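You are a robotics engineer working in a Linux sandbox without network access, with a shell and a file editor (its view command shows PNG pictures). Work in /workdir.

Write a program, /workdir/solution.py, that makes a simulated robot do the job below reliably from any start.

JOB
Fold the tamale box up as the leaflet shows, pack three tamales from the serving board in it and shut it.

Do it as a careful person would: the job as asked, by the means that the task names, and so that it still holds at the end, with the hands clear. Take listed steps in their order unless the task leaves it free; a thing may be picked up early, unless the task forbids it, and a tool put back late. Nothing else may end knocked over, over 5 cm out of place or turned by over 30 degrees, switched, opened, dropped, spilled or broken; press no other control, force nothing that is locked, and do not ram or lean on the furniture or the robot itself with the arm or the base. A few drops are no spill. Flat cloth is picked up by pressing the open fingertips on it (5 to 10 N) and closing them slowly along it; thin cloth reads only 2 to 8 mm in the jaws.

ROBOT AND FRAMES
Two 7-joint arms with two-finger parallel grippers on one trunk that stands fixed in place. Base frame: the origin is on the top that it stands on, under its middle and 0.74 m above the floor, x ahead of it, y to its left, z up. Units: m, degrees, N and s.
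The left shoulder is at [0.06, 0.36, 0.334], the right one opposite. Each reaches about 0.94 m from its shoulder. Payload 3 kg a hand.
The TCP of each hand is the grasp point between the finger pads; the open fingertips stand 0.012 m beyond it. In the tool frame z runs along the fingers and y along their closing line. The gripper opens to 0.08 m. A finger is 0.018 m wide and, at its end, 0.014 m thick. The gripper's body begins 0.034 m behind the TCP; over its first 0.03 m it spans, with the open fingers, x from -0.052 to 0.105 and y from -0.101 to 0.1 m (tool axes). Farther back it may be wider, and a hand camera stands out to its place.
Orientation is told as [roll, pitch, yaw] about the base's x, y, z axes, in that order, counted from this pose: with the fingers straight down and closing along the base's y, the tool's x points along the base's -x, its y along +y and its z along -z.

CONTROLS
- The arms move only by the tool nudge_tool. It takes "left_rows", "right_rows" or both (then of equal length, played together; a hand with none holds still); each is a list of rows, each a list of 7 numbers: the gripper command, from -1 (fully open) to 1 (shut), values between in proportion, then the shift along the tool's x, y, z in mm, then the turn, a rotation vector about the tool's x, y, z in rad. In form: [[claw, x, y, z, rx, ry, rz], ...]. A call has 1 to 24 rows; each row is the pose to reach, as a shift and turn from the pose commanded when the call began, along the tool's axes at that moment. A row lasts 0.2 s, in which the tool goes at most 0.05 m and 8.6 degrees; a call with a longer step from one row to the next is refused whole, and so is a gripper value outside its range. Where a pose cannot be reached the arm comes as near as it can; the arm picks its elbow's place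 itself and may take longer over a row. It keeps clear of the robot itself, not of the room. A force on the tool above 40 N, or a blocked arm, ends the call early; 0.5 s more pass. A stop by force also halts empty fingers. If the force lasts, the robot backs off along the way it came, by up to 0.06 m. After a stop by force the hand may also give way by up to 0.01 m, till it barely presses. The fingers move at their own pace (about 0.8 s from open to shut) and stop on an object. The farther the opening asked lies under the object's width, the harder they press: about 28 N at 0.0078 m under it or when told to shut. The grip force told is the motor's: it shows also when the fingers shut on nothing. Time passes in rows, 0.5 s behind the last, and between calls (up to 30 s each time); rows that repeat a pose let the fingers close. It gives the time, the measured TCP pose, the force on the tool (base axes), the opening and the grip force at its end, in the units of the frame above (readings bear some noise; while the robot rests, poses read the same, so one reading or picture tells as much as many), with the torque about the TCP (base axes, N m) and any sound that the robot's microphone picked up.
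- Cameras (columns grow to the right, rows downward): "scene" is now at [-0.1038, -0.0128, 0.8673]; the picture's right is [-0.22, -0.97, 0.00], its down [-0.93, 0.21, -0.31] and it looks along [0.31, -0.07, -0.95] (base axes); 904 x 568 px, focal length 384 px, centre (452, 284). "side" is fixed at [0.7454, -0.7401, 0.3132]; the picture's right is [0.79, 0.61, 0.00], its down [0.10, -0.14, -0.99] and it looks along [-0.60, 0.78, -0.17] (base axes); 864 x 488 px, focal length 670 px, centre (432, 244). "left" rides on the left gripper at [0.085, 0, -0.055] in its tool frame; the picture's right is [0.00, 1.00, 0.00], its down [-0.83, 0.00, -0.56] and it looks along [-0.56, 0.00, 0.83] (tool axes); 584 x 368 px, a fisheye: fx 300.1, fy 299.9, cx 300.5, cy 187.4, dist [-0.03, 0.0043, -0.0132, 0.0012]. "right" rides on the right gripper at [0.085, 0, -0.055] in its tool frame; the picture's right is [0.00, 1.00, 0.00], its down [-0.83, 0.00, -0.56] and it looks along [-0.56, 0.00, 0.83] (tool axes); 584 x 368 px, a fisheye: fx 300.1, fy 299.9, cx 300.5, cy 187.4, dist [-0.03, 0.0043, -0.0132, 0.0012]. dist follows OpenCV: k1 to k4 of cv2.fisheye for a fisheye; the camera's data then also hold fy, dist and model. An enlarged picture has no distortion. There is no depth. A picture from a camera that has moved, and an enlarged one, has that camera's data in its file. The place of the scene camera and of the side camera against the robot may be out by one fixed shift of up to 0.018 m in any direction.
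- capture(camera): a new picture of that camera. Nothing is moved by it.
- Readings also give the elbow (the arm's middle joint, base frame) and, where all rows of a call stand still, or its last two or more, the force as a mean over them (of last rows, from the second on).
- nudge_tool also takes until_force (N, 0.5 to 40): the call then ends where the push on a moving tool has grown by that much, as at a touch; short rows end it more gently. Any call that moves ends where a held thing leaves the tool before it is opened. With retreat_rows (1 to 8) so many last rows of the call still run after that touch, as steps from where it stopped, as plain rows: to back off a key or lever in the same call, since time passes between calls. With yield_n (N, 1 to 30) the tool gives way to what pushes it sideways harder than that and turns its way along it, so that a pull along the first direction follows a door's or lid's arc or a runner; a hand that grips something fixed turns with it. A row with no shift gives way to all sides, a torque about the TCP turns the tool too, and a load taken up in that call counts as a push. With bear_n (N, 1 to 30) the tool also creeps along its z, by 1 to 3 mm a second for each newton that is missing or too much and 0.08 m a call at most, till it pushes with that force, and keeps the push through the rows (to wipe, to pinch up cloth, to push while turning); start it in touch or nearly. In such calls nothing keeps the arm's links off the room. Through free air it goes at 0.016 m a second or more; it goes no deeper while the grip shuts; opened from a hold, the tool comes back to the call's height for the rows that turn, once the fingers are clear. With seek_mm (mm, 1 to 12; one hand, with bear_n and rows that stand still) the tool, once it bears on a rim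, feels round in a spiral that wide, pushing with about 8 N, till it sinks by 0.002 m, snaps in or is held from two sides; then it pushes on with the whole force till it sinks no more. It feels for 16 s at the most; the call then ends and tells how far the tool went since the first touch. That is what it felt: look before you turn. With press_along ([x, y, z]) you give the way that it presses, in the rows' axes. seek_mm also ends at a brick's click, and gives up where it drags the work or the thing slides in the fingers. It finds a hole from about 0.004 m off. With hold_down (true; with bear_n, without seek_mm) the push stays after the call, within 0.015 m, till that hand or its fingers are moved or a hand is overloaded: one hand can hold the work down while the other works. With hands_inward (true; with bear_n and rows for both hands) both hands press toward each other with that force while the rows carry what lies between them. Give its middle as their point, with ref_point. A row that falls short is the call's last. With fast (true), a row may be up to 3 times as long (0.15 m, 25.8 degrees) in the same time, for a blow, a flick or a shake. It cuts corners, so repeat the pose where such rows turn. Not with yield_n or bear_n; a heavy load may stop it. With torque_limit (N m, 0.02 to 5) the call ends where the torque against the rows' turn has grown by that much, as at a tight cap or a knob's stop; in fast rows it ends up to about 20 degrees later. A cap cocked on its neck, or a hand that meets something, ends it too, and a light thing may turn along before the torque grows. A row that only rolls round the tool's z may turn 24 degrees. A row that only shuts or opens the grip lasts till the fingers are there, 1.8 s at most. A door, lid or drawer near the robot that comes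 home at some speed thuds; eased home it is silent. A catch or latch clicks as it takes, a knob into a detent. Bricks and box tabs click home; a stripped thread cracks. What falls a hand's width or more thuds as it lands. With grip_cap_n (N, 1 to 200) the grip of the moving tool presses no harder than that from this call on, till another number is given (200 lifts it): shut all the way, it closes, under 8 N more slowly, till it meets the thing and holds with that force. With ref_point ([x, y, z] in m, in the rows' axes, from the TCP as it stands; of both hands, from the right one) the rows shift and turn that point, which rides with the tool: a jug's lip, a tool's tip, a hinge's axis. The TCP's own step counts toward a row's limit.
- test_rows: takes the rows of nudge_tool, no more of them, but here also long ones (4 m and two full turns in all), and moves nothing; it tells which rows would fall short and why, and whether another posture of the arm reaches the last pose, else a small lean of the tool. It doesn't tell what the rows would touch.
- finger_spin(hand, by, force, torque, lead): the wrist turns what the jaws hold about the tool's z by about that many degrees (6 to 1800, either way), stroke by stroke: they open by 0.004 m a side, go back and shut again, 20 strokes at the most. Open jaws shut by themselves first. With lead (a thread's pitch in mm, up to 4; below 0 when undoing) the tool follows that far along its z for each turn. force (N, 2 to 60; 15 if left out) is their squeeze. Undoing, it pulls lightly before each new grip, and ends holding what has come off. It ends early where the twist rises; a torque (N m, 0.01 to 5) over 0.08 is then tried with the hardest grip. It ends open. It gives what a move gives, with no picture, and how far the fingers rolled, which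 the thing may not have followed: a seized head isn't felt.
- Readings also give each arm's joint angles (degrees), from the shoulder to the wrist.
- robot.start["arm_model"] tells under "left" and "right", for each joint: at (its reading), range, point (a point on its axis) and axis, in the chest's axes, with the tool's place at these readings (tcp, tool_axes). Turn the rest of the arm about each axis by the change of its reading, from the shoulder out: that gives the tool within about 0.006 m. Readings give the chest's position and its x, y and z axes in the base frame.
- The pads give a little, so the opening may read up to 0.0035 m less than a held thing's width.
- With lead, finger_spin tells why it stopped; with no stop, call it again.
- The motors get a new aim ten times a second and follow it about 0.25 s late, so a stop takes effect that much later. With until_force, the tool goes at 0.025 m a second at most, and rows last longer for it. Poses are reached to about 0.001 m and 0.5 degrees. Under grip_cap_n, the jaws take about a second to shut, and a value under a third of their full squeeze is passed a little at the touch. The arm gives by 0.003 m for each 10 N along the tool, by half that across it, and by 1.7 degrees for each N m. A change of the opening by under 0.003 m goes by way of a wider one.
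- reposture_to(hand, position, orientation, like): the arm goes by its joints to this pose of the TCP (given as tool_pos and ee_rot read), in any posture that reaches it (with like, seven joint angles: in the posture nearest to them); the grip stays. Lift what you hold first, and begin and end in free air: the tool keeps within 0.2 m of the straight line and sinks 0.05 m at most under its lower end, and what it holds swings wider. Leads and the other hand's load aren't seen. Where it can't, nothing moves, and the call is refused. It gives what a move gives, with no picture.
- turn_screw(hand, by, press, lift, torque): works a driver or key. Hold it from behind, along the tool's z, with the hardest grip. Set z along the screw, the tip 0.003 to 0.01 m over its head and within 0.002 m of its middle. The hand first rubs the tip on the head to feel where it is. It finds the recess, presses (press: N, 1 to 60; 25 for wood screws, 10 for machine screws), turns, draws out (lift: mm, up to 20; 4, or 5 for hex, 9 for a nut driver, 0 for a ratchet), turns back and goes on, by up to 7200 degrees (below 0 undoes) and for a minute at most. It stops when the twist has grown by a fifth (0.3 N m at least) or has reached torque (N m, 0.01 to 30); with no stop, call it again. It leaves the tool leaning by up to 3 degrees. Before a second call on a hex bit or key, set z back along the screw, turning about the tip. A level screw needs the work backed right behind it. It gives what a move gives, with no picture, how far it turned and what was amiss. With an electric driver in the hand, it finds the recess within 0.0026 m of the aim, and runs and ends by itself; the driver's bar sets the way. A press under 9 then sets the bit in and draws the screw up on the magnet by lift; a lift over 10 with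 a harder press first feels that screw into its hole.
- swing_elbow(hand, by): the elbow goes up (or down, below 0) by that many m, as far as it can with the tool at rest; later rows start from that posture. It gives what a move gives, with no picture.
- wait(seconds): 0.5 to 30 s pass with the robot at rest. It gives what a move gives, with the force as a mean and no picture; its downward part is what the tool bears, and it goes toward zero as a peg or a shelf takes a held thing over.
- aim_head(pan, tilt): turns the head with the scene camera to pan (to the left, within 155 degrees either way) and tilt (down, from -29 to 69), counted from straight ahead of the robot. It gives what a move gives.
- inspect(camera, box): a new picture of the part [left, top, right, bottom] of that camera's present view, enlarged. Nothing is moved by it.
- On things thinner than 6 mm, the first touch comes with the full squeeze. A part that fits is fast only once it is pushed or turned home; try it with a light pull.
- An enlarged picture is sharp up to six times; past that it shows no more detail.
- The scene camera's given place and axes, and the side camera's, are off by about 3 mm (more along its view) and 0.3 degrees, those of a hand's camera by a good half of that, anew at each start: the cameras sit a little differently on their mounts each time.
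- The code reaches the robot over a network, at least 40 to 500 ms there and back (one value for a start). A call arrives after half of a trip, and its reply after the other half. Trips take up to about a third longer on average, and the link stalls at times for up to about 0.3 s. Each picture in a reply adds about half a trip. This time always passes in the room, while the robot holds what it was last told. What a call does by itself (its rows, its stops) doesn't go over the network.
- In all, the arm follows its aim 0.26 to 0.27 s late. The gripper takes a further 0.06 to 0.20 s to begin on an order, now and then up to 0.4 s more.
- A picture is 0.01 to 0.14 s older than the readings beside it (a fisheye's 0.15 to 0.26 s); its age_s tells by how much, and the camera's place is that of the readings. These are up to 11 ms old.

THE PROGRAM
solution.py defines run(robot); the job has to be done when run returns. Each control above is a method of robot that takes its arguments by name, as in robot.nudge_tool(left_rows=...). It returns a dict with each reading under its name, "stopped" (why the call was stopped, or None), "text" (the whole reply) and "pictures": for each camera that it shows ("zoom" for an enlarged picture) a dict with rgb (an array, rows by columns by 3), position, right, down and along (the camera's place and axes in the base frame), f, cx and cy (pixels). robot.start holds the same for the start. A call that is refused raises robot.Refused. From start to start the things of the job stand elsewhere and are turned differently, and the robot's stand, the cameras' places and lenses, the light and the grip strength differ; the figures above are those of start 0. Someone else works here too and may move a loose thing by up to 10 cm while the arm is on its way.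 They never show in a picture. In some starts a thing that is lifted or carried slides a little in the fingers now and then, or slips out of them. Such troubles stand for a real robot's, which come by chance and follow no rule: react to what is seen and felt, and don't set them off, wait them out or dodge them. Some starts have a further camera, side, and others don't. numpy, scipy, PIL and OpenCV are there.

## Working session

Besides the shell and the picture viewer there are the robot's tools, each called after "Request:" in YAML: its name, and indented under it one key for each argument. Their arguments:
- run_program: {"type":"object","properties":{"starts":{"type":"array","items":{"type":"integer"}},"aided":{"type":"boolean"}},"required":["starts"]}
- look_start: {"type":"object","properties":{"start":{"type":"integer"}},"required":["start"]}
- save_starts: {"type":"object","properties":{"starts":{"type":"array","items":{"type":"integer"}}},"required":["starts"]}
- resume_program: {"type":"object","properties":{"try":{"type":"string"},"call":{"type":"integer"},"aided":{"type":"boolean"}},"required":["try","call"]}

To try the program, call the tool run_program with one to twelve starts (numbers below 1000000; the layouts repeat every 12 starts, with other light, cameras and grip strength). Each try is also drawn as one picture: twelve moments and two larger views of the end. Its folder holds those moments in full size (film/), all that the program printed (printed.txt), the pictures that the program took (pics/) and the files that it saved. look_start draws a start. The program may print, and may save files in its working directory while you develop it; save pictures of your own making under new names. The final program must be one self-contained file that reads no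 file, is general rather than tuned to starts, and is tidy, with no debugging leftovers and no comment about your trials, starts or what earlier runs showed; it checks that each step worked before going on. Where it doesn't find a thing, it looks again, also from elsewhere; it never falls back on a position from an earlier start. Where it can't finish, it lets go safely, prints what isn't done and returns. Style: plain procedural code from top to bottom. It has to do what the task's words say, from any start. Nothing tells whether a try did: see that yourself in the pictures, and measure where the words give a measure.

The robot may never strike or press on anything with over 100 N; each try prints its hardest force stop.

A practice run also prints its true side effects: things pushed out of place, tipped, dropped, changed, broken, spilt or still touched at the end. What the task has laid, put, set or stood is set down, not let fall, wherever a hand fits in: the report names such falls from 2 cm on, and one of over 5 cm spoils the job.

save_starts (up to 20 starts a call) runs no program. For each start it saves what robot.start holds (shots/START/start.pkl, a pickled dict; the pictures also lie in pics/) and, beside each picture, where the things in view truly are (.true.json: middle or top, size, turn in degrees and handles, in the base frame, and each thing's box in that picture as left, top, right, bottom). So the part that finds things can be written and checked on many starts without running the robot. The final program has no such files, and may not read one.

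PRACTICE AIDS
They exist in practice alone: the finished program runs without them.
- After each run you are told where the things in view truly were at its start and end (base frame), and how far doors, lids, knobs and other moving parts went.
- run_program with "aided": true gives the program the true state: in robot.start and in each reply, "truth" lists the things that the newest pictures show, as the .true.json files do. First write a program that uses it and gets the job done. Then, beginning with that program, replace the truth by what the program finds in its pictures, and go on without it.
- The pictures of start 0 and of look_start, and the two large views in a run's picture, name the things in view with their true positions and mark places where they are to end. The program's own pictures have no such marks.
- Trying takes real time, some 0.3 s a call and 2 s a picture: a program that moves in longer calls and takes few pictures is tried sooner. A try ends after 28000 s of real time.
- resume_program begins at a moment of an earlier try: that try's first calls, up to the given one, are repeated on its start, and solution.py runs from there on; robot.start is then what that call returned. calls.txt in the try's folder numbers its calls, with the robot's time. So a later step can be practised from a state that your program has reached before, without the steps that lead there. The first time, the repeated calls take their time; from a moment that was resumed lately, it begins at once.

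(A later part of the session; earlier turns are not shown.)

Request:
run_program:
  starts: [0]
  aided: true

```text
start 0: the program ran to its end; ended at 5 s after 3 calls; force stops 0; side effects: none; picture: runs/015_start0/film.png
truly, at the start (base frame, m): tamale box middle [0.153, 0.098, 0.002], turned -8.0 degrees; tamale middle [0.072, -0.195, 0.022], turned 5.0 degrees; tamale box inside top [0.153, 0.1, 0.003], turned -8.0 degrees; tamale middle [0.154, -0.195, 0.022], turned 0.0 degrees; tamale middle [0.236, -0.195, 0.022], turned -5.0 degrees; tamale box right side middle [0.265, 0.083, 0.002], turned to -0.0 degrees (shut 90.0, open 0.0); tamale box right back ear middle [0.278, 0.182, 0.002], turned to 0.0 degrees (shut 90.0, open 0.0)
truly, at the end (base frame, m): tamale box middle [0.153, 0.098, 0.002], turned -8.0 degrees; tamale middle [0.072, -0.195, 0.022], turned 5.0 degrees; tamale box inside top [0.153, 0.1, 0.003], turned -8.0 degrees; tamale middle [0.154, -0.195, 0.022], turned 0.0 degrees; tamale middle [0.236, -0.195, 0.022], turned -5.0 degrees; tamale box right front ear middle [0.251, -0.016, 0.002], turned to -0.0 degrees (shut 90.0, open 0.0); tamale box right side middle [0.265, 0.083, 0.002], turned to -0.0 degrees (shut 90.0, open 0.0); tamale box wall top middle [0.135, -0.031, 0.002], turned to -0.0 degrees (shut 90.0, open 0.0); tamale box front wall middle [0.139, -0.002, 0.002], turned to -0.0 degrees (shut 90.0, open 0.0); tamale box inner wall middle [0.131, -0.06, 0.002], turned to -0.0 degrees (shut 90.0, open 0.0); serving board middle [0.154, -0.195, 0.006], turned 90.0 degrees; tamale box right back ear middle [0.278, 0.182, 0.002], turned to 0.0 degrees (shut 90.0, open 0.0); tamale box left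 front ear middle [0.027, 0.014, 0.002], turned to -0.0 degrees (shut 90.0, open 0.0); tamale box back wall middle [0.166, 0.198, 0.002], turned to -0.0 degrees (shut 90.0, open 0.0); tamale box right lid wing middle [0.281, 0.282, 0.002], turned to 0.0 degrees (shut 90.0, open 0.0); tamale box left side middle [0.041, 0.114, 0.002], turned to -0.0 degrees (shut 90.0, open 0.0)
truly, parts that move: tamale box right side turns from 90 (shut) to 0 (open) degrees: -0 at the start, -0 to -0 on the way, -0 at the end; tamale box right back ear turns from 90 (shut) to 0 (open) degrees: 0 at the start, 0 to 0 on the way, 0 at the end; tamale box right front ear turns from 90 (shut) to 0 (open) degrees: -0 at the start, -0 to -0 on the way, -0 at the end; tamale box wall top turns from 90 (shut) to 0 (open) degrees: -0 at the start, -0 to -0 on the way, -0 at the end; tamale box front wall turns from 90 (shut) to 0 (open) degrees: -0 at the start, -0 to -0 on the way, -0 at the end; tamale box inner wall turns from 90 (shut) to 0 (open) degrees: -0 at the start, -0 to -0 on the way, -0 at the end; tamale box left front ear turns from 90 (shut) to 0 (open) degrees: -0 at the start, -0 to -0 on the way, -0 at the end; tamale box back wall turns from 90 (shut) to 0 (open) degrees: -0 at the start, -0 to -0 on the way, -0 at the end
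e': [0.146, 0.111], 'yaw': -8.0}, {'name': 'tamale', 'centre': [0.154, -0.195, 0.022], 'size': [0.036, 0.104, 0.02], 'yaw': 0.0, 'tilt': 0, 'foot_top_z': [0.012, 0.032]}, {'name': 'tamale', 'centre': [0.236, -0.195, 0.022], 'size': [0.036, 0.104, 0.02], 'yaw': -5.0, 'tilt': 0, 'foot_top_z': [0.012, 0.032]}, {'name': 'tamale box right front ear', 'centre': [0.251, -0.016, 0.002], 'handles': [[0.244, -0.038, 0.002]], 'moves': 'turns', 'axis': [-0.99, 0.13, 0.0], 'pivot': [0.256, 0.013, 0.002], 'now': -0.0, 'shut_open': [90.0, 0.0]}, {'name': 'tamale box right side', 'centre': [0.265, 0.083, 0.002], 'moves': 'turns', 'axis': [-0.13, -0.99, 0.0], 'pivot': [0.239, 0.087, 0.002], 'now': -0.0, 'shut_open': [90.0, 0.0]}, {'name': 'tamale box wall top', 'centre': [0.135, -0.031, 0.002], 'moves': 'turns', 'axis': [-0.99, 0.13, 0.0], 'pivot': [0.136, -0.028, 0.002], 'now': -0.0, 'shut_open': [90.0, 0.0]}, {'name': 'tamale box front wall', 'centre': [0.139, -0.002, 0.002], 'moves': 'turns', 'axis': [-0.99, 0.13, 0.0], 'pivot': [0.143, 0.025, 0.002], 'now': -0.0, 'shut_open': [90.0, 0.0]}, {'name': 'tamale box inner wall', 'centre': [0.131, -0.06, 0.002], 'handles': [[0.129, -0.078, 0.002]], 'moves': 'turns', 'axis': [-0.99, 0.13, 0.0], 'pivot': [0.135, -0.034, 0.002], 'now': -0.0, 'shut_open': [90.0, 0.0]}, {'name': 'serving board', 'centre': [0.154, -0.195, 0.006], 'size': [0.13, 0.26, 0.012], 'yaw': 90.0, 'tilt': 0, 'foot_top_z': [0.0, 0.012]}, {'name': 'tamale box right back ear', 'centre': [0.278, 0.182, 0.002], 'handles': [[0.277, 0.205, 0.002]], 'moves': 'turns', 'axis': [0.99, -0.13, 0.0], 'pivot': [0.275, 0.153, 0.002], 'now': 0.0, 'shut_open': [90.0, 0.0]}, {'name': 'tamale box left front ear', 'centre': [0.027, 0.014, 0.002], 'handles': [[0.035, -0.01, 0.002]], 'moves': 'turns',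 'axis': [-0.99, 0.13, 0.0], 'pivot': [0.031, 0.044, 0.002], 'now': -0.0, 'shut_open': [90.0, 0.0]}, {'name': 'tamale box back wall', 'centre': [0.166, 0.198, 0.002], 'moves': 'turns', 'axis': [0.99, -0.13, 0.0], 'pivot': [0.163, 0.172, 0.002], 'now': -0.0, 'shut_open': [90.0, 0.0]}, {'name': 'tamale box right lid wing', 'centre': [0.281, 0.282, 0.002], 'handles': [[0.299, 0.292, 0.002]], 'moves': 'turns', 'axis': [-0.13, -0.99, 0.0], 'pivot': [0.261, 0.282, 0.002], 'now': 0.0, 'shut_open': [90.0, 0.0]}, {'name': 'tamale box left side', 'centre': [0.041, 0.114, 0.002], 'moves': 'turns', 'axis': [0.13, 0.99, 0.0], 'pivot': [0.067, 0.11, 0.002], 'now': -0.0, 'shut_open': [90.0, 0.0]}]}
```

```bash
cd /workdir; python3 - <<'EOF'
for l in open('runs/015_start0/printed.txt'): print(l[:l.find("', 'right hand would")][:600] if 'would' in l else l[:200])
EOF
python3 - <<'EOF'
import sys; sys.path.insert(0,'/workdir/dev')
from PIL import Image
a=Image.open('/workdir/shots/0/pics/000_side.png').crop((250,180,450,350)).resize((700,595),Image.LANCZOS)
b=Image.open('/workdir/shots/0/pics/000_side.png').crop((650,0,864,182)).resize((700,595),Image.LANCZOS)
W=Image.new('RGB',(1400,595)); W.paste(a,(0,0)); W.paste(b,(700,0)); W.save('/tmp/m.png')
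EOF
```

```text
{'stopped': None, 'text': "right hand would fall short: row 1, 2, 3, 4, 5, 6, 7, 8, 9 (row 1: the arm would meet the robot's body; short by 0.033 m and 0.0 degrees; no clear posture reaches the last pose from here)", 'right hand would fall short': "row 1, 2, 3, 4, 5, 6, 7, 8, 9 (row 1: the arm would meet the robot's body; short by 0.033 m and 0.0 degrees; no clear posture reaches the last pose from here)", 'truth': [{'name': 'tamale box', 'centre': [0.153, 0.098, 0.002], 'size': [0.173, 0.148, 0.003], 'yaw': -8.0, 'tilt': 0, 'foot_top_z': [0.0, 0.003]}, {'name': 'tamale', 'centre': [0.072, -0.
{'stopped': None, 'text': "right hand would fall short: row 9 (row 9: the arm would meet the robot's body; short by 0.005 m and 0.0 degrees; no clear posture reaches the last pose from here; it does with the tool turned by [-11.0, 11.0, 0.0] degrees about the base axes)", 'right hand would fall short': "row 9 (row 9: the arm would meet the robot's body; short by 0.005 m and 0.0 degrees; no clear posture reaches the last pose from here; it does with the tool turned by [-11.0, 11.0, 0.0] degrees about the base axes)", 'truth': [{'name': 'tamale box', 'centre': [0.153, 0.098, 0.002], 'size': [0.1
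```

View /tmp/m.png

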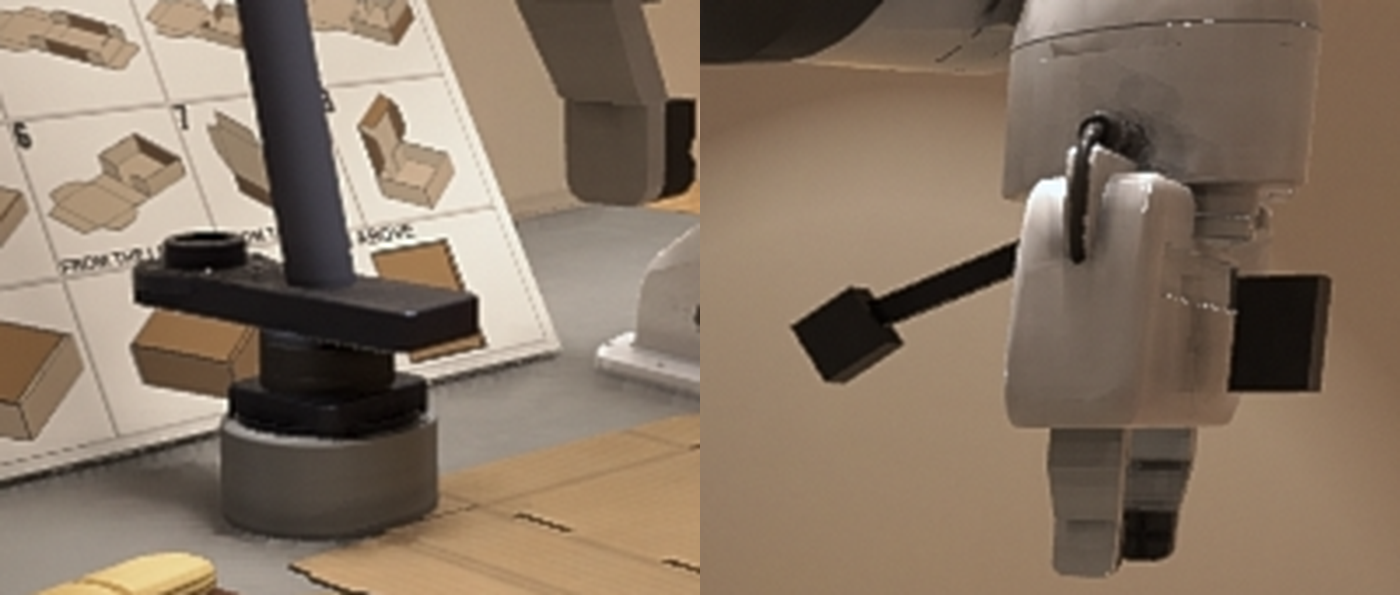

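```bash
cd /workdir; cat > dev/base.py <<'EOF'
import numpy as np, cv2, time
from scipy.spatial.transform import Rotation as Rot
DOWN = np.diag([-1.0, 1.0, -1.0])
X, Y, Z = np.eye(3)
OPEN, SHUT = -1.0, 1.0
class S: pass
def rot(axis, deg): return Rot.from_rotvec(np.asarray(axis, float) * np.radians(deg)).as_matrix()
def cs(a): return np.cos(np.radians(a)), np.sin(np.radians(a))
def claw(w): return float(np.clip(1 - w / 40, -1, 1))
def reading(h, name): return S.last[S.arm[h] + '_' + name]
def measured(h):
    R = S.M @ Rot.from_euler('xyz', reading(h, 'ee_rot'), degrees=True).as_matrix() @ DOWN @ S.M
    return 1000 * S.M @ reading(h, 'tool_pos'), R
def force(h):
    f = S.last.get(S.arm[h] + '_mean force', reading(h, 'wrist_force'))
    return rot(Z, -S.box[2]) @ S.M @ f
def begin(robot, m):
    S.robot = robot; S.last = robot.start; S.m = m; S.M = np.diag([1.0, m, 1.0])
    S.arm = {'L': 'left', 'F': 'right'} if m > 0 else {'L': 'right', 'F': 'left'}
    S.cmd = {h: measured(h) for h in 'LF'}
    S.grip = {h: claw(1000 * reading(h, 'opening')) for h in 'LF'}
    S.box = np.zeros(3)
def pose(x, y, z, yaw=0, lx=0, ly=0, frame=(0, 0, 0)):
    F = rot(Z, frame[2])
    R = F @ rot(Y, lx) @ rot(X, -ly) @ rot(Z, yaw) @ DOWN
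    return F @ [x, y, z] + [frame[0], frame[1], 0] - 12 * R[:, 2], R
def at(x, y, z, yaw=0, lx=0, ly=0): return pose(x, y, z, yaw, lx, ly, S.box)
def tip(h, p=None):
    p, R = p or measured(h)
    return rot(Z, -S.box[2]) @ (p + 12 * R[:, 2] - [S.box[0], S.box[1], 0])
def shifted(p, x=0, y=0, z=0): return p[0] + rot(Z, S.box[2]) @ [x, y, z], p[1]
def between(a, b, t):
    return a[0] + (b[0] - a[0]) * t, a[1] @ Rot.from_rotvec(Rot.from_matrix(a[1].T @ b[1]).as_rotvec() * t).as_matrix()
def row(base, p, g):
    turn = S.m * S.M @ Rot.from_matrix(base[1].T @ p[1]).as_rotvec()
    return [float(v) for v in (g, *(S.M @ base[1].T @ (p[0] - base[0])), *turn)]
def move(step=40, turn=8.0, settle=0, tag='', L=None, F=None, **kw):
    paths = {h: p for h, p in (('L', L), ('F', F)) if p}
    seq = {h: [] for h in paths}; cur = dict(S.cmd); g = dict(S.grip)
    for i in range(len(next(iter(paths.values())))):
        k = 1
        for h in paths:
            w = paths[h][i]
            k = max(k, np.linalg.norm(w[0] - cur[h][0]) / step, np.degrees(Rot.from_matrix(cur[h][1].T @ w[1]).magnitude()) / turn)
        k = int(np.ceil(k - 1e-6))
        for h in paths:
            w = paths[h][i]
            if len(w) > 2: g[h] = w[2]
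            seq[h] += [(between(cur[h], w, (j + 1) / k), g[h]) for j in range(k)]
            cur[h] = w[:2]
    for h in paths: seq[h] += [seq[h][-1]] * settle
    n = len(seq[h])
    for part in np.array_split(np.arange(n), -(-n // 24)):
        args = {S.arm[h] + '_rows': [row(S.cmd[h], *seq[h][i]) for i in part] for h in paths}
        S.last = S.robot.nudge_tool(**args, **kw)
        for h in paths: S.cmd[h], S.grip[h] = seq[h][part[-1]]
        extra = [k for k in S.last if 'short' in k]
        if extra: print('   SHORT', tag, [(k, S.last[k]) for k in extra])
        if S.last['stopped'] or extra: break
    show(tag, paths)
    if S.last['stopped'] or extra or 'bear_n' in kw:
        for h in paths: S.cmd[h] = measured(h)
    return S.last
def grip(h, g, settle=1, **kw): return move(**{h: [(*S.cmd[h], g)]}, settle=settle, **kw)
# ---- practice helpers
def r1(v): return '[' + ' '.join(f'{x:.1f}' for x in v) + ']'
def things(): return {t['name'].replace('tamale box ', ''): t for t in S.last.get('truth', [])}
def hinges():
    near, far = ('left', 'right') if S.m > 0 else ('right', 'left')
    out = []
    for k, v in sorted(things().items()):
        if 'now' in v and abs(v['now']) > 1.5:
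            k = k.replace(near, 'N').replace(far, 'F').replace('front ear', 'fe').replace('back ear', 'be').replace('lid wing', 'wg').replace('side', 's').replace(' wall', '').replace('wall ', '').replace(' ', '')
            out.append(f"{k}={v['now']:.0f}")
    b = things().get('tamale box')
    if b: out.append(f"box={r1(truepose())}" + (f" tilt={b['tilt']}" if b['tilt'] else ''))
    return ' '.join(out)
def truepose():
    b = things()['tamale box']
    yaw = b['yaw'] if S.m > 0 else 180 - b['yaw']
    return np.array([1000 * b['centre'][0], 1000 * S.m * b['centre'][1], (yaw + 180) % 360 - 180])
def show(tag, hands):
    st = S.last['stopped'] or ''
    if not tag and not st: return
    s = f"{tag} t={S.last['t']:.0f}"
    for h in hands: s += f" {h}={r1(tip(h))} e={r1(tip(h) - tip(h, S.cmd[h]))} f={r1(force(h))}"
    print(s, 'touch' if 'as much as was asked' in st else st[:160], '|', hinges())
def snap(*cams):
    for c in cams:
        try: S.last = {**S.last, 'truth': S.robot.capture(camera=c).get('truth', [])}
        except S.robot.Refused: pass
    print('   SNAP', hinges())
def reach(h, poses):
    r = S.robot.test_rows(**{S.arm[h] + '_rows': [row(S.cmd[h], p, S.grip[h]) for p in poses]})
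    return r['text'][:170]
def aided_begin(robot):
    b = [t for t in robot.start['truth'] if t['name'] == 'tamale box'][0]
    begin(robot, 1 if abs(b['yaw']) < 90 else -1)
    S.box = truepose()
EOF
cat > dev/e12.py <<'EOF'
def press(h, p, newtons, tag=''):
    move(**{h: [shifted(p, z=12)]}, settle=2)
    depth = newtons / 3.3
    move(**{h: [shifted(p, z=-depth)]}, step=2.5, settle=3, tag=tag)
def drag_to(goal):
    for k in range(4):
        d = np.array(goal) - S.box
        if np.hypot(*d[:2]) < 4 and abs(d[2]) < 2: return
        move(F=[(*at(0, 20, 80), OPEN)])
        press('F', at(0, 20, 3), 8)
        b = S.box + d / 0.6
        move(F=[pose(0, 20, 0.6, frame=b)], step=8, turn=3, settle=2, tag='drag')
        move(F=[shifted(S.cmd['F'], z=40)], step=20)
        old = S.box; snap('scene'); S.box = truepose(); print('  ratio', r1((S.box - old) / d * 0.6 * 100))
def face(s, a, r, lean, y, yaw):
    c, n = cs(a); cl, sl = cs(lean)
    x = 86.5 + r * c + 5 * n + 5.5 * cl - 3.5 * sl
    z = 1.5 + r * n - 5 * c - 5.5 * sl - 3.5 * cl
    return at(s * x, y, z, yaw, s * lean)
def side(h, s, y, yaw, lean):
    go = lambda path, **kw: move(**{h: path}, **kw)
    go([(*at(s * 154, y, 70, yaw), SHUT), at(s * 154, y, 8, yaw)], settle=3, tag='above')
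    go([at(s * 154, y, -0.3, yaw)], step=2.5, settle=3, tag='down')
    x = 144
    go([at(s * x, y, -0.3, yaw)], step=2, settle=3, tag='push')
    for k in range(3):
        miss = 15 - s * force(h)[0]
        if miss < 1.5: break
        x -= min(miss / 3.5, 3)
        go([at(s * x, y, -0.3, yaw)], step=2, settle=3, tag='push')
    arc = [at(s * (x + 4 * n - 52 * (1 - c)), y, -0.3 + 48 * n, yaw) for c, n in map(cs, np.arange(2.5, 41, 2.5))]
    go(arc, settle=2, tag='arc')
    go([at(s * 112, y, 30, yaw), face(s, 90, 33, lean / 3, y, yaw), face(s, 105, 36, lean * 2 / 3, y, yaw), face(s, 120, 38, lean, y, yaw)], step=5, turn=4, settle=2, tag='120')
    go([face(s, a, 41, lean, y, yaw) for a in (130, 140)], step=4, settle=2, tag='140')
    go([face(s, a, 41, lean, y, yaw) for a in (150, 160)], step=4, settle=2, tag='160')
    snap('side')
    go([face(s, a, 41, lean, y, yaw) for a in (140, 120, 100, 80)] + [at(s * 115, y, 70, yaw)], step=10, settle=1, tag='back')
    snap('side')
def run(robot):
    aided_begin(robot)
    move(L=[(*pose(400, 330, 280), SHUT)], F=[pose(300, -100, 220)])
    drag_to([128, 100, 0])
    move(F=[at(-78, 20, 60)])
    press('F', at(-78, 20, 3), 27, tag='hold')
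    move(L=[at(160, 20, 200)])
    side('L', 1, 20, 0, 30)
EOF
cat dev/base.py dev/e12.py > solution.py
```

```text
(no output)
```

Request:
run_program:
  starts: [0]
  aided: true

```text
start 0: the program ran to its end; ended at 85 s after 42 calls; force stops 0; side effects: none; picture: runs/016_start0/film.png
truly, at the start (base frame, m): tamale box middle [0.153, 0.098, 0.002], turned -8.0 degrees; tamale middle [0.072, -0.195, 0.022], turned 5.0 degrees; tamale box inside top [0.153, 0.1, 0.003], turned -8.0 degrees; tamale middle [0.154, -0.195, 0.022], turned 0.0 degrees; tamale middle [0.236, -0.195, 0.022], turned -5.0 degrees; tamale box right side middle [0.265, 0.083, 0.002], turned to -0.0 degrees (shut 90.0, open 0.0); tamale box right back ear middle [0.278, 0.182, 0.002], turned to 0.0 degrees (shut 90.0, open 0.0)
truly, at the end (base frame, m): tamale box middle [0.113, 0.103, 0.002], turned -4.0 degrees; tamale middle [0.072, -0.195, 0.022], turned 5.0 degrees; tamale box inside top [0.114, 0.105, 0.003], turned -4.0 degrees; tamale middle [0.154, -0.195, 0.022], turned 0.0 degrees; tamale middle [0.236, -0.195, 0.022], turned -5.0 degrees; tamale box left side middle [0.001, 0.111, 0.002], turned to 0.1 degrees (shut 90.0, open 0.0); tamale box right side middle [0.226, 0.095, 0.002], turned to -0.0 degrees (shut 90.0, open 0.0); tamale box back wall middle [0.12, 0.204, 0.002], turned to -0.0 degrees (shut 90.0, open 0.0); tamale box right back ear middle [0.233, 0.195, 0.002], turned to 0.1 degrees (shut 90.0, open 0.0); tamale box left back ear middle [0.008, 0.211, 0.002], turned to 0.1 degrees (shut 90.0, open 0.0); tamale box front wall middle [0.106, 0.003, 0.002], turned to 0.0 degrees (shut 90.0, open 0.0); tamale box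 right front ear middle [0.219, -0.004, 0.002], turned to 0.0 degrees (shut 90.0, open 0.0); tamale box wall top middle [0.104, -0.027, 0.002], turned to -0.0 degrees (shut 90.0, open 0.0); tamale box inner wall middle [0.102, -0.057, 0.002], turned to -0.0 degrees (shut 90.0, open 0.0); tamale box lid middle [0.127, 0.299, 0.002], turned to -0.0 degrees (shut 90.0, open 0.0); tamale box left lid wing middle [0.025, 0.309, 0.002], turned to 0.0 degrees (shut 90.0, open 0.0)
truly, parts that move: tamale box right side turns from 90 (shut) to 0 (open) degrees: -0 at the start, -0 to 0.1 on the way, -0 at the end; tamale box right back ear turns from 90 (shut) to 0 (open) degrees: 0 at the start, 0 to 0.1 on the way, 0.1 at the end; tamale box right front ear turns from 90 (shut) to 0 (open) degrees: -0 at the start, -0 to -0 on the way, 0 at the end; tamale box inner wall turns from 90 (shut) to 0 (open) degrees: -0 at the start, -0 to -0 on the way, -0 at the end; tamale box wall top turns from 90 (shut) to 0 (open) degrees: -0 at the start, -0 to -0 on the way, -0 at the end; tamale box front wall turns from 90 (shut) to 0 (open) degrees: -0 at the start, -0 to 0.1 on the way, 0 at the end; tamale box right lid wing turns from 90 (shut) to 0 (open) degrees: 0 at the start, 0 to 0 on the way, 0 at the end; tamale box lid flap turns from 90 (shut) to 0 (open) degrees: 0 at the start, 0 to 0 on the way, 0 at the end
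drag t=13 F=[-46.0 18.4 3.3] e=[0.4 1.4 2.7] f=[3.7 -0.5 10.5]  | box=[121.0 103.0 -5.0]
   SNAP box=[121.0 103.0 -5.0]
  ratio [76.8 150.0 22.5]
drag t=22 F=[8.3 16.8 3.3] e=[-0.9 1.0 2.7] f=[-2.2 -0.6 7.7]  | box=[125.0 102.0 -4.0]
   SNAP box=[125.0 101.0 -4.0]
  ratio [34.3 40.0 12.0]
drag t=32 F=[2.7 19.5 3.2] e=[-0.1 1.0 2.6] f=[-1.9 -0.8 8.5]  | box=[127.0 101.0 -4.0]
   SNAP box=[127.0 101.0 -4.0]
  ratio [40.0 -0.0 0.0]
drag t=41 F=[-1.2 19.9 3.3] e=[-0.6 1.5 2.7] f=[-1.5 0.3 7.6]  | box=[127.0 101.0 -3.0]
   SNAP box=[127.0 101.0 -3.0]
  ratio [0.0 -0.0 15.0]
hold t=48 F=[-60.8 19.2 34.1] e=[17.2 -0.8 39.3] f=[0.6 0.9 0.7]  | box=[127.0 101.0 -3.0]
above t=56 L=[153.9 21.6 9.1] e=[-0.1 1.6 1.1] f=[0.0 -0.4 -0.7]  | box=[127.0 101.0 -3.0]
down t=58 L=[155.2 20.3 0.3] e=[1.2 0.3 0.6] f=[0.1 0.0 0.4]  | box=[127.0 101.0 -3.0]
push t=61 L=[144.4 20.4 0.5] e=[0.4 0.4 0.8] f=[0.3 -0.1 0.2]  | box=[123.0 102.0 -4.0]
push t=62 L=[142.9 20.7 0.4] e=[1.9 0.7 0.7] f=[2.8 -0.4 3.1]  | box=[121.0 102.0 -4.0]
push t=64 L=[139.2 21.3 0.4] e=[1.2 1.3 0.7] f=[0.1 -0.0 0.4]  | box=[118.0 103.0 -4.0]
push t=66 L=[135.3 20.2 0.4] e=[0.3 0.2 0.7] f=[-0.1 -0.0 -0.0]  | box=[113.0 103.0 -4.0]
arc t=71 L=[125.6 20.8 31.1] e=[0.2 0.8 0.5] f=[-0.0 0.1 0.1]  | box=[113.0 103.0 -4.0]
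120 t=75 L=[74.7 20.1 31.8] e=[-0.2 0.1 0.7] f=[-0.4 0.0 0.1]  | box=[113.0 103.0 -4.0]
140 t=77 L=[61.8 21.1 26.4] e=[0.5 1.1 0.5] f=[-0.1 0.1 0.1]  | box=[113.0 103.0 -4.0]
160 t=79 L=[53.0 20.3 14.9] e=[0.3 0.3 0.5] f=[-0.0 -0.1 0.2]  | box=[113.0 103.0 -4.0]
   SNAP box=[113.0 103.0 -4.0]
back t=84 L=[116.1 20.6 69.6] e=[1.1 0.6 -0.4] f=[0.2 0.3 0.3]  | box=[113.0 103.0 -4.0]
   SNAP box=[113.0 103.0 -4.0]
```

```bash
cd /workdir; sed -n 24,30p runs/016_start0/calls.txt | cut -c1-300; cat > dev/e13.py <<'EOF'
import re
def first_short(h, via, poses):
    t = S.robot.test_rows(**{S.arm[h] + '_rows': [row(S.cmd[h], p, S.grip[h]) for p in via + poses]})['text']
    m = re.search(r'fall short: row ([\d, ]+) \(row \d+: ([^;]*)', t)
    if not m: return len(poses), ''
    k = [int(v) for v in m.group(1).split(',')]
    return k[0] - 1 - len(via), m.group(2).replace('the arm would meet the robot', '').replace(' at its end (1 is at the shoulder)', '').replace('joint ', 'j')
def run(robot):
    aided_begin(robot)
    move(L=[(*pose(450, 480, 280), SHUT)], F=[pose(280, 0, 150)])
    xs = np.arange(150, -50, -10)
    for yaw, lx, z in ((0, 0, 0), (180, 0, 0), (90, 0, 0), (-30, 0, 0), (30, 0, 0), (0, 15, 20), (0, -20, 20)):
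        out = []
        for y in (-40, 0, 40, 80, 100, 120, 140, 160, 180, 200):
            k, why = first_short('F', [pose(240, y, 100, yaw / 2), pose(200, y, z, yaw, lx)], [pose(x, y, z, yaw, lx) for x in xs])
            out.append(f"{y}:{xs[k-1] if k > 0 else None}{why[:3]}")
        print('F minx yaw', yaw, 'lx', lx, ' '.join(out))
    r = move(F=[pose(50, 125, 60), pose(50, 125, 10)], settle=2, tag='short')
    print(r['text'][:700]); print([k for k in r])
    S.cmd['F'] = measured('F')
    move(F=[pose(200, 50, 150), pose(450, -400, 250)])
    move(L=[pose(300, 50, 150)])
    ys = np.arange(0, 400, 20)
    for lx, ly in ((0, 0), (15, 0), (30, 0), (0, -15), (0, -30)):
        out = []
        for x in (100, 130, 160, 190, 220, 250, 280, 310):
            k, why = first_short('L', [pose(x, 0, 100, 0, lx, ly)], [pose(x, y, 3, 0, lx, ly) for y in ys])
            out.append(f"{x}:{ys[k-1] if k > 0 else None}{why[:4]}")
        print('L maxy lean', lx, ly, ' '.join(out))
EOF
cat dev/base.py dev/e13.py > solution.py
```

```text
24 42.2 s nudge_tool
25 42.5 s capture
26 44.8 s nudge_tool
27 46.0 s nudge_tool
28 47.5 s nudge_tool
29 50.6 s nudge_tool
30 55.7 s nudge_tool
```

Request:
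run_program:
  starts: [0]
  aided: true

```text
start 0: the program ran to its end; ended at 55 s after 114 calls; force stops 0; side effects: none; picture: runs/017_start0/film.png
truly, at the start (base frame, m): tamale box middle [0.153, 0.098, 0.002], turned -8.0 degrees; tamale middle [0.072, -0.195, 0.022], turned 5.0 degrees; tamale box inside top [0.153, 0.1, 0.003], turned -8.0 degrees; tamale middle [0.154, -0.195, 0.022], turned 0.0 degrees; tamale middle [0.236, -0.195, 0.022], turned -5.0 degrees; tamale box right side middle [0.265, 0.083, 0.002], turned to -0.0 degrees (shut 90.0, open 0.0); tamale box right back ear middle [0.278, 0.182, 0.002], turned to 0.0 degrees (shut 90.0, open 0.0)
truly, at the end (base frame, m): tamale box middle [0.153, 0.098, 0.002], turned -8.0 degrees; tamale middle [0.072, -0.195, 0.022], turned 5.0 degrees; tamale box inside top [0.153, 0.1, 0.003], turned -8.0 degrees; tamale middle [0.154, -0.195, 0.022], turned 0.0 degrees; tamale middle [0.236, -0.195, 0.022], turned -5.0 degrees; tamale box right side middle [0.265, 0.083, 0.002], turned to -0.0 degrees (shut 90.0, open 0.0); tamale box right front ear middle [0.251, -0.016, 0.002], turned to -0.0 degrees (shut 90.0, open 0.0); tamale box right back ear middle [0.278, 0.182, 0.002], turned to 0.0 degrees (shut 90.0, open 0.0); tamale box front wall middle [0.139, -0.002, 0.002], turned to -0.0 degrees (shut 90.0, open 0.0); tamale box wall top middle [0.135, -0.031, 0.002], turned to -0.0 degrees (shut 90.0, open 0.0); tamale box back wall middle [0.166, 0.198, 0.002], turned to -0.0 degrees (shut 90.0, open 0.0); tamale box inner wall middle [0.131, -0.06, 0.002], turned to -0.0 degrees (shut 90.0, open 0.0); tamale box right lid wing middle [0.281, 0.282,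 0.002], turned to 0.0 degrees (shut 90.0, open 0.0); tamale box left side middle [0.041, 0.114, 0.002], turned to -0.0 degrees (shut 90.0, open 0.0); tamale box lid middle [0.179, 0.293, 0.002], turned to 0.0 degrees (shut 90.0, open 0.0); tamale box left front ear middle [0.027, 0.014, 0.002], turned to -0.0 degrees (shut 90.0, open 0.0)
truly, parts that move: tamale box right side turns from 90 (shut) to 0 (open) degrees: -0 at the start, -0 to -0 on the way, -0 at the end; tamale box right back ear turns from 90 (shut) to 0 (open) degrees: 0 at the start, 0 to 0 on the way, 0 at the end; tamale box right front ear turns from 90 (shut) to 0 (open) degrees: -0 at the start, -0 to -0 on the way, -0 at the end; tamale box front wall turns from 90 (shut) to 0 (open) degrees: -0 at the start, -0 to -0 on the way, -0 at the end; tamale box wall top turns from 90 (shut) to 0 (open) degrees: -0 at the start, -0 to -0 on the way, -0 at the end; tamale box inner wall turns from 90 (shut) to 0 (open) degrees: -0 at the start, -0 to -0 on the way, -0 at the end; tamale box back wall turns from 90 (shut) to 0 (open) degrees: -0 at the start, -0 to -0 on the way, -0 at the end; tamale box left front ear turns from 90 (shut) to 0 (open) degrees: -0 at the start, -0 to -0 on the way, -0 at the end
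90's  40:80's  80:70's  100:70's  120:60's  140:40's  160:110's  180:150's  200:None's 
F minx yaw 90 lx 0 -40:140's  0:150's  40:140's  80:50's  100:50's  120:60's  140:30's  160:20's  180:-10's  200:-40
F minx yaw -30 lx 0 -40:140's  0:90's  40:110's  80:130's  100:130's  120:120's  140:90's  160:70's  180:90's  200:None's 
F minx yaw 30 lx 0 -40:110's  0:90's  40:140's  80:120's  100:40's  120:40's  140:40's  160:30's  180:None's  200:None's 
F minx yaw 0 lx 15 -40:60's  0:100's  40:60's  80:60's  100:40's  120:30's  140:0's  160:90's  180:130's  200:150's 
F minx yaw 0 lx -20 -40:None's  0:None's  40:None's  80:140's  100:150's  120:150's  140:140's  160:140's  180:None's  200:None's 
short t=32 F=[-97.5 10.3 62.1] e=[8.3 -2.1 52.1] f=[0.8 0.5 -0.1]  | box=[153.0 98.0 -8.0]
t: 31.9
left_tool_pos: [0.4507, 0.4797, 0.2915]
left_ee_rot: [0.1, -0.1, -0.1]
left_wrist_force: [0.5, -0.4, 0.6]
left_ft_torque: [-0.02, -0.02, -0.01]
left_opening: 0.0
left_grasp_force: 21.9
left_joint angles: [0.0, -22.3, -16.7, 147.4, -7.8, 54.1, -11.0]
left_elbow: [0.0139, 0.384, 0.6538]
right_tool_pos: [0.0579, 0.1218, 0.0741]
right_ee_rot: [-0.1, -0.1, -0.1]
right_wrist_force: [0.9, 0.4, -0.1]
right_ft_torque: [0.03, 0.02, 0.0]
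right_opening: 0.0802
right_grasp_force: 0.0
right_joint angles: [41.7, 26.5, 43.5, 137.9, -40.5, 28.4, 119.0]
right_elbow: [0.1691, -0.1883, 0.5908]
right hand out of reach, approached as far as the arm can: row 7 (row 7: the arm would meet the robot's body; s
['stopped', 'text', 't', 'left_tool_pos', 'left_ee_rot', 'left_wrist_force', 'left_ft_torque', 'left_opening', 'left_grasp_force', 'left_joint angles', 'left_elbow', 'right_tool_pos', 'right_ee_rot', 'right_wrist_force', 'right_ft_torque', 'right_opening', 'right_grasp_force', 'right_joint angles', 'right_elbow', 'right hand out of reach, approached as far as the arm can', "right joints allow a turn about the tool's z of", 'chest position', 'chest axes', 'head pan, tilt', 'truth', 'pictures']
L maxy lean 0 0 100:None's b 130:None's b 160:180's b 190:240's b 220:240's b 250:280's b 280:380 310:380
L maxy lean 15 0 100:None's b 130:180's b 160:220j4 190:240j4 220:260's b 250:380 280:380 310:380
L maxy lean 30 0 100:160's b 130:200's b 160:240's b 190:260's b 220:380 250:380 280:380 310:380
L maxy lean 0 -15 100:None's b 130:None's b 160:200's b 190:240j4 220:280's b 250:300's b 280:380 310:380
L maxy lean 0 -30 100:None's b 130:0's b 160:240's b 190:280's b 220:280's b 250:320's b 280:380 310:380
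```

```bash
cd /workdir; head -3 runs/017_start0/printed.txt
```

```text
F minx yaw 0 lx 0 -40:130's  0:140's  40:130's  80:70's  100:80's  120:80's  140:80's  160:110's  180:150's  200:None's 
F minx yaw 180 lx 0 -40:80's  0:90's  40:80's  80:70's  100:70's  120:60's  140:40's  160:110's  180:150's  200:None's 
F minx yaw 90 lx 0 -40:140's  0:150's  40:140's  80:50's  100:50's  120:60's  140:30's  160:20's  180:-10's  200:-40
```

```bash
cd /workdir; python3 - <<'EOF'
s=open('dev/base.py').read()
s=s.replace("extra = [k for k in S.last if 'short' in k]\n        if extra: print('   SHORT', tag, [(k, S.last[k]) for k in extra])","extra = [k for k in S.last if 'out of reach' in k]\n        if extra: print('   SHORT', tag, [(k[:5], S.last[k][:150]) for k in extra])")
s+='''def press(h, p, newtons, tag=''):
    move(**{h: [shifted(p, z=10)]}, settle=2)
    move(**{h: [shifted(p, z=-newtons / 3.3)]}, step=2.5, settle=3, tag=tag)
'''
open('dev/base.py','w').write(s)
EOF
cat > dev/e14.py <<'EOF'
def run(robot):
    aided_begin(robot)
    move(L=[(*pose(400, 330, 280), SHUT)], F=[pose(300, -100, 220)])
    for lx, ly, g, dz, d in ((25, 0, OPEN, 2.5, (30, 0)), (25, 0, OPEN, 2.5, (0, 30)), (0, -12, SHUT, 3, (0, -25)), (38, 0, OPEN, 4, (-15, 0))):
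        move(F=[(*at(10, 0, 60, 0, lx, ly), g)], settle=2)
        press('F', at(10, 0, 3 + dz, 0, lx, ly), 12, tag=f'press {lx} {ly}')
        move(F=[shifted(S.cmd['F'], *d)], step=5, settle=2, tag=f'drag {d}')
        move(F=[shifted(S.cmd['F'], z=40)], step=20)
        S.box = truepose()
EOF
cat dev/base.py dev/e14.py > solution.py
```

```text
(no output)
```

Request:
run_program:
  starts: [0]
  aided: true

```text
start 0: the program ran to its end; ended at 44 s after 21 calls; force stops 0; side effects: none; picture: runs/018_start0/film.png
truly, at the start (base frame, m): tamale box middle [0.153, 0.098, 0.002], turned -8.0 degrees; tamale middle [0.072, -0.195, 0.022], turned 5.0 degrees; tamale box inside top [0.153, 0.1, 0.003], turned -8.0 degrees; tamale middle [0.154, -0.195, 0.022], turned 0.0 degrees; tamale middle [0.236, -0.195, 0.022], turned -5.0 degrees; tamale box right side middle [0.265, 0.083, 0.002], turned to -0.0 degrees (shut 90.0, open 0.0); tamale box right back ear middle [0.278, 0.182, 0.002], turned to 0.0 degrees (shut 90.0, open 0.0)
truly, at the end (base frame, m): tamale box middle [0.17, 0.102, 0.002], turned -8.0 degrees; tamale middle [0.072, -0.195, 0.022], turned 5.0 degrees; tamale box inside top [0.17, 0.104, 0.003], turned -8.0 degrees; tamale middle [0.154, -0.195, 0.022], turned 0.0 degrees; tamale middle [0.236, -0.195, 0.022], turned -5.0 degrees; tamale box right side middle [0.282, 0.087, 0.002], turned to 0.2 degrees (shut 90.0, open 0.0); tamale box front wall middle [0.157, 0.003, 0.002], turned to 0.0 degrees (shut 90.0, open 0.0); tamale box back wall middle [0.184, 0.202, 0.002], turned to -0.0 degrees (shut 90.0, open 0.0); tamale box left side middle [0.058, 0.117, 0.002], turned to 0.2 degrees (shut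 90.0, open 0.0); tamale box wall top middle [0.153, -0.027, 0.002], turned to 0.0 degrees (shut 90.0, open 0.0); tamale box right front ear middle [0.269, -0.012, 0.002], turned to 0.0 degrees (shut 90.0, open 0.0); tamale box right back ear middle [0.295, 0.187, 0.002], turned to 0.3 degrees (shut 90.0, open 0.0); tamale box inner wall middle [0.149, -0.056, 0.002], turned to -0.0 degrees (shut 90.0, open 0.0); tamale box left front ear middle [0.045, 0.018, 0.002], turned to 0.0 degrees (shut 90.0, open 0.0); tamale box left back ear middle [0.071, 0.217, 0.002], turned to 0.3 degrees (shut 90.0, open 0.0); tamale box lid middle [0.196, 0.297, 0.002], turned to -0.0 degrees (shut 90.0, open 0.0)
truly, parts that move: tamale box right side turns from 90 (shut) to 0 (open) degrees: -0 at the start, -0 to 0.2 on the way, 0.2 at the end; tamale box right back ear turns from 90 (shut) to 0 (open) degrees: 0 at the start, 0 to 0.3 on the way, 0.3 at the end; tamale box right front ear turns from 90 (shut) to 0 (open) degrees: -0 at the start, -0 to -0 on the way, 0 at the end; tamale box inner wall turns from 90 (shut) to 0 (open) degrees: -0 at the start, -0 to -0 on the way, -0 at the end; tamale box wall top turns from 90 (shut) to 0 (open) degrees: -0 at the start, -0 to -0 on the way, 0 at the end; tamale box front wall turns from 90 (shut) to 0 (open) degrees: -0 at the start, -0 to -0 on the way, 0 at the end; tamale box right lid wing turns from 90 (shut) to 0 (open) degrees: 0 at the start, 0 to 0 on the way, 0 at the end; tamale box lid flap turns from 90 (shut) to 0 (open) degrees: 0 at the start, 0 to 0 on the way, 0 at the end
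press 25 0 t=11 F=[11.0 0.5 6.7] e=[1.0 0.5 4.9] f=[-0.7 -5.2 15.9]  | box=[153.0 98.0 -8.0]
drag (30, 0) t=13 F=[38.1 2.7 6.8] e=[-1.9 2.7 5.0] f=[-6.3 -0.1 18.0]  | box=[179.0 97.0 -7.0]
press 25 0 t=20 F=[10.4 0.6 6.7] e=[0.4 0.6 4.9] f=[-2.2 -1.6 15.1]  | box=[180.0 96.0 -7.0]
drag (0, 30) t=23 F=[11.1 29.8 6.5] e=[1.1 -0.2 4.7] f=[1.0 -6.1 15.4]  | box=[183.0 119.0 -7.0]
press 0 -12 t=30 F=[11.0 0.5 5.3] e=[1.0 0.5 2.9] f=[-0.6 -1.6 6.0]  | box=[183.0 119.0 -7.0]
drag (0, -25) t=32 F=[10.6 -23.3 5.5] e=[0.6 1.7 3.1] f=[0.0 1.5 5.7]  | box=[181.0 101.0 -7.0]
press 38 0 t=40 F=[9.7 0.8 8.4] e=[-0.3 0.8 5.1] f=[-2.2 -3.5 17.4]  | box=[181.0 101.0 -7.0]
drag (-15, 0) t=42 F=[-1.4 1.3 8.3] e=[3.6 1.3 4.9] f=[5.3 0.4 14.6]  | box=[171.0 103.0 -8.0]
```

```bash
cd /workdir; cat >> dev/base.py <<'EOF'
import re
def first_short(h, via, poses):
    t = S.robot.test_rows(**{S.arm[h] + '_rows': [row(S.cmd[h], p, S.grip[h]) for p in via + poses]})['text']
    m = re.search(r'fall short: row ([\d, ]+) \(row \d+: ([^;]*)', t)
    if not m: return len(poses), ''
    k = [int(v) for v in m.group(1).split(',')]
    return k[0] - 1 - len(via), m.group(2).replace("the arm would meet the robot's ", '').replace(' at its end (1 is at the shoulder)', '').replace('joint ', 'j')
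def posture(h): print('   ', h, 'q', [int(v) for v in reading(h, 'joint angles')], 'elbow', [int(v) for v in 1000 * S.M @ reading(h, 'elbow')])
EOF
cat > dev/e15.py <<'EOF'
def run(robot):
    aided_begin(robot); S.box = np.zeros(3)
    move(L=[(*pose(300, 120, 200, -45), SHUT)], F=[pose(400, -250, 250)])
    xs = np.arange(150, -70, -10)
    for yaw in (-90, -180, 0):
        out = []
        for y in (60, 80, 100, 120, 140, 160, 180):
            k, why = first_short('L', [pose(200, y, 10, yaw)], [pose(x, y, 0, yaw) for x in xs])
            out.append(f"{y}:{xs[k-1] if k > 0 else None}{why[:3]}")
        print('L minx yaw', yaw, ' '.join(out))
    for p in ((150, 100, 60), (20, 100, 60), (20, 100, 8), (20, 130, 8), (100, 130, 8), (190, 200, 8), (190, 240, 8)):
        move(L=[pose(*p, -90)], settle=2, tag='L'); posture('L')
        if p[1] in (130, 240): S.robot.capture(camera='side')
EOF
cat dev/base.py dev/e15.py > solution.py
```

```text
(no output)
```

Request:
run_program:
  starts: [0]
  aided: true

```text
start 0: the program ran to its end; ended at 27 s after 32 calls; force stops 0; side effects: none; picture: runs/019_start0/film.png
truly, at the start (base frame, m): tamale box middle [0.153, 0.098, 0.002], turned -8.0 degrees; tamale middle [0.072, -0.195, 0.022], turned 5.0 degrees; tamale box inside top [0.153, 0.1, 0.003], turned -8.0 degrees; tamale middle [0.154, -0.195, 0.022], turned 0.0 degrees; tamale middle [0.236, -0.195, 0.022], turned -5.0 degrees; tamale box right side middle [0.265, 0.083, 0.002], turned to -0.0 degrees (shut 90.0, open 0.0); tamale box right back ear middle [0.278, 0.182, 0.002], turned to 0.0 degrees (shut 90.0, open 0.0)
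truly, at the end (base frame, m): tamale box middle [0.153, 0.098, 0.002], turned -8.0 degrees; tamale middle [0.072, -0.195, 0.022], turned 5.0 degrees; tamale box inside top [0.153, 0.1, 0.003], turned -8.0 degrees; tamale middle [0.154, -0.195, 0.022], turned 0.0 degrees; tamale middle [0.236, -0.195, 0.022], turned -5.0 degrees; tamale box back wall middle [0.166, 0.198, 0.002], turned to -0.0 degrees (shut 90.0, open 0.0); tamale box lid middle [0.179, 0.293, 0.002], turned to 0.0 degrees (shut 90.0, open 0.0); tamale box right lid wing middle [0.281, 0.282, 0.002], turned to 0.0 degrees (shut 90.0, open 0.0); tamale box right back ear middle [0.278, 0.182, 0.002], turned to 0.0 degrees (shut 90.0, open 0.0); tamale box left lid wing middle [0.079, 0.31, 0.002], turned to 0.0 degrees (shut 90.0, open 0.0); tamale box left back ear middle [0.054, 0.213, 0.002], turned to 0.0 degrees (shut 90.0, open 0.0); tamale box lid flap middle [0.192, 0.383, 0.002], turned to 0.0 degrees (shut 90.0, open 0.0); tamale box right side middle [0.265, 0.083, 0.002], turned to -0.0 degrees (shut 90.0, open 0.0); tamale box left side middle [0.041, 0.114, 0.002], turned to -0.0 degrees (shut 90.0, open 0.0); tamale box front wall middle [0.139, -0.002, 0.002], turned to -0.0 degrees (shut 90.0, open 0.0); tamale box right front ear middle [0.251, -0.016, 0.002], turned to -0.0 degrees (shut 90.0, open 0.0)
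truly, parts that move: tamale box right side turns from 90 (shut) to 0 (open) degrees: -0 at the start, -0 to -0 on the way, -0 at the end; tamale box right back ear turns from 90 (shut) to 0 (open) degrees: 0 at the start, 0 to 0 on the way, 0 at the end; tamale box right front ear turns from 90 (shut) to 0 (open) degrees: -0 at the start, -0 to -0 on the way, -0 at the end; tamale box back wall turns from 90 (shut) to 0 (open) degrees: -0 at the start, -0 to -0 on the way, -0 at the end; tamale box right lid wing turns from 90 (shut) to 0 (open) degrees: 0 at the start, 0 to 0 on the way, 0 at the end; tamale box front wall turns from 90 (shut) to 0 (open) degrees: -0 at the start, -0 to -0 on the way, -0 at the end; tamale box lid turns from 90 (shut) to 0 (open) degrees: 0 at the start, 0 to 0 on the way, 0 at the end; tamale box wall top turns from 90 (shut) to 0 (open) degrees: -0 at the start, -0 to -0 on the way, -0 at the end
L minx yaw -90 60:120bod 80:40bod 100:-60 120:-60 140:-60 160:130bod 180:150bod
L minx yaw -180 60:70bod 80:70bod 100:70bod 120:60bod 140:40bod 160:110bod 180:140bod
L minx yaw 0 60:70bod 80:70bod 100:70bod 120:60bod 140:40bod 160:110bod 180:150bod
L t=14 L=[149.3 100.7 59.8] e=[-0.7 0.7 -0.2] f=[-0.4 0.1 -0.2]  | box=[153.0 98.0 -8.0]
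    L q [-1, -7, 88, 173, 50, 9, -53] elbow [23, 277, 647]
L t=17 L=[19.7 99.6 59.0] e=[-0.3 -0.4 -1.0] f=[-0.6 0.1 -0.2]  | box=[153.0 98.0 -8.0]
    L q [26, -15, 93, 172, 68, 16, -37] elbow [-55, 326, 637]
L t=18 L=[20.9 99.4 8.1] e=[0.9 -0.6 0.1] f=[0.1 0.2 -0.9]  | box=[153.0 98.0 -8.0]
    L q [-2, -29, 127, 164, 98, 22, -59] elbow [-134, 283, 585]
L t=20 L=[20.0 129.8 8.4] e=[0.0 -0.2 0.4] f=[-0.0 0.7 0.2]  | box=[153.0 98.0 -8.0]
    L q [0, -27, 128, 167, 104, 21, -62] elbow [-127, 302, 590]
L t=22 L=[100.0 130.6 10.0] e=[0.0 0.6 2.0] f=[0.3 -0.1 0.0]  | box=[153.0 98.0 -8.0]
    L q [-8, -33, 121, 168, 104, 28, -79] elbow [-137, 261, 574]
L t=24 L=[190.5 200.1 7.5] e=[0.5 0.1 -0.5] f=[0.6 0.1 -0.2]  | box=[153.0 98.0 -8.0]
    L q [-23, -44, 117, 173, 111, 41, -104] elbow [-139, 192, 536]
L t=26 L=[189.5 239.3 7.5] e=[-0.5 -0.7 -0.5] f=[-0.0 0.5 -0.1]  | box=[153.0 98.0 -8.0]
    L q [-52, -24, 131, 173, 118, 20, -128] elbow [-2, 181, 599]
```

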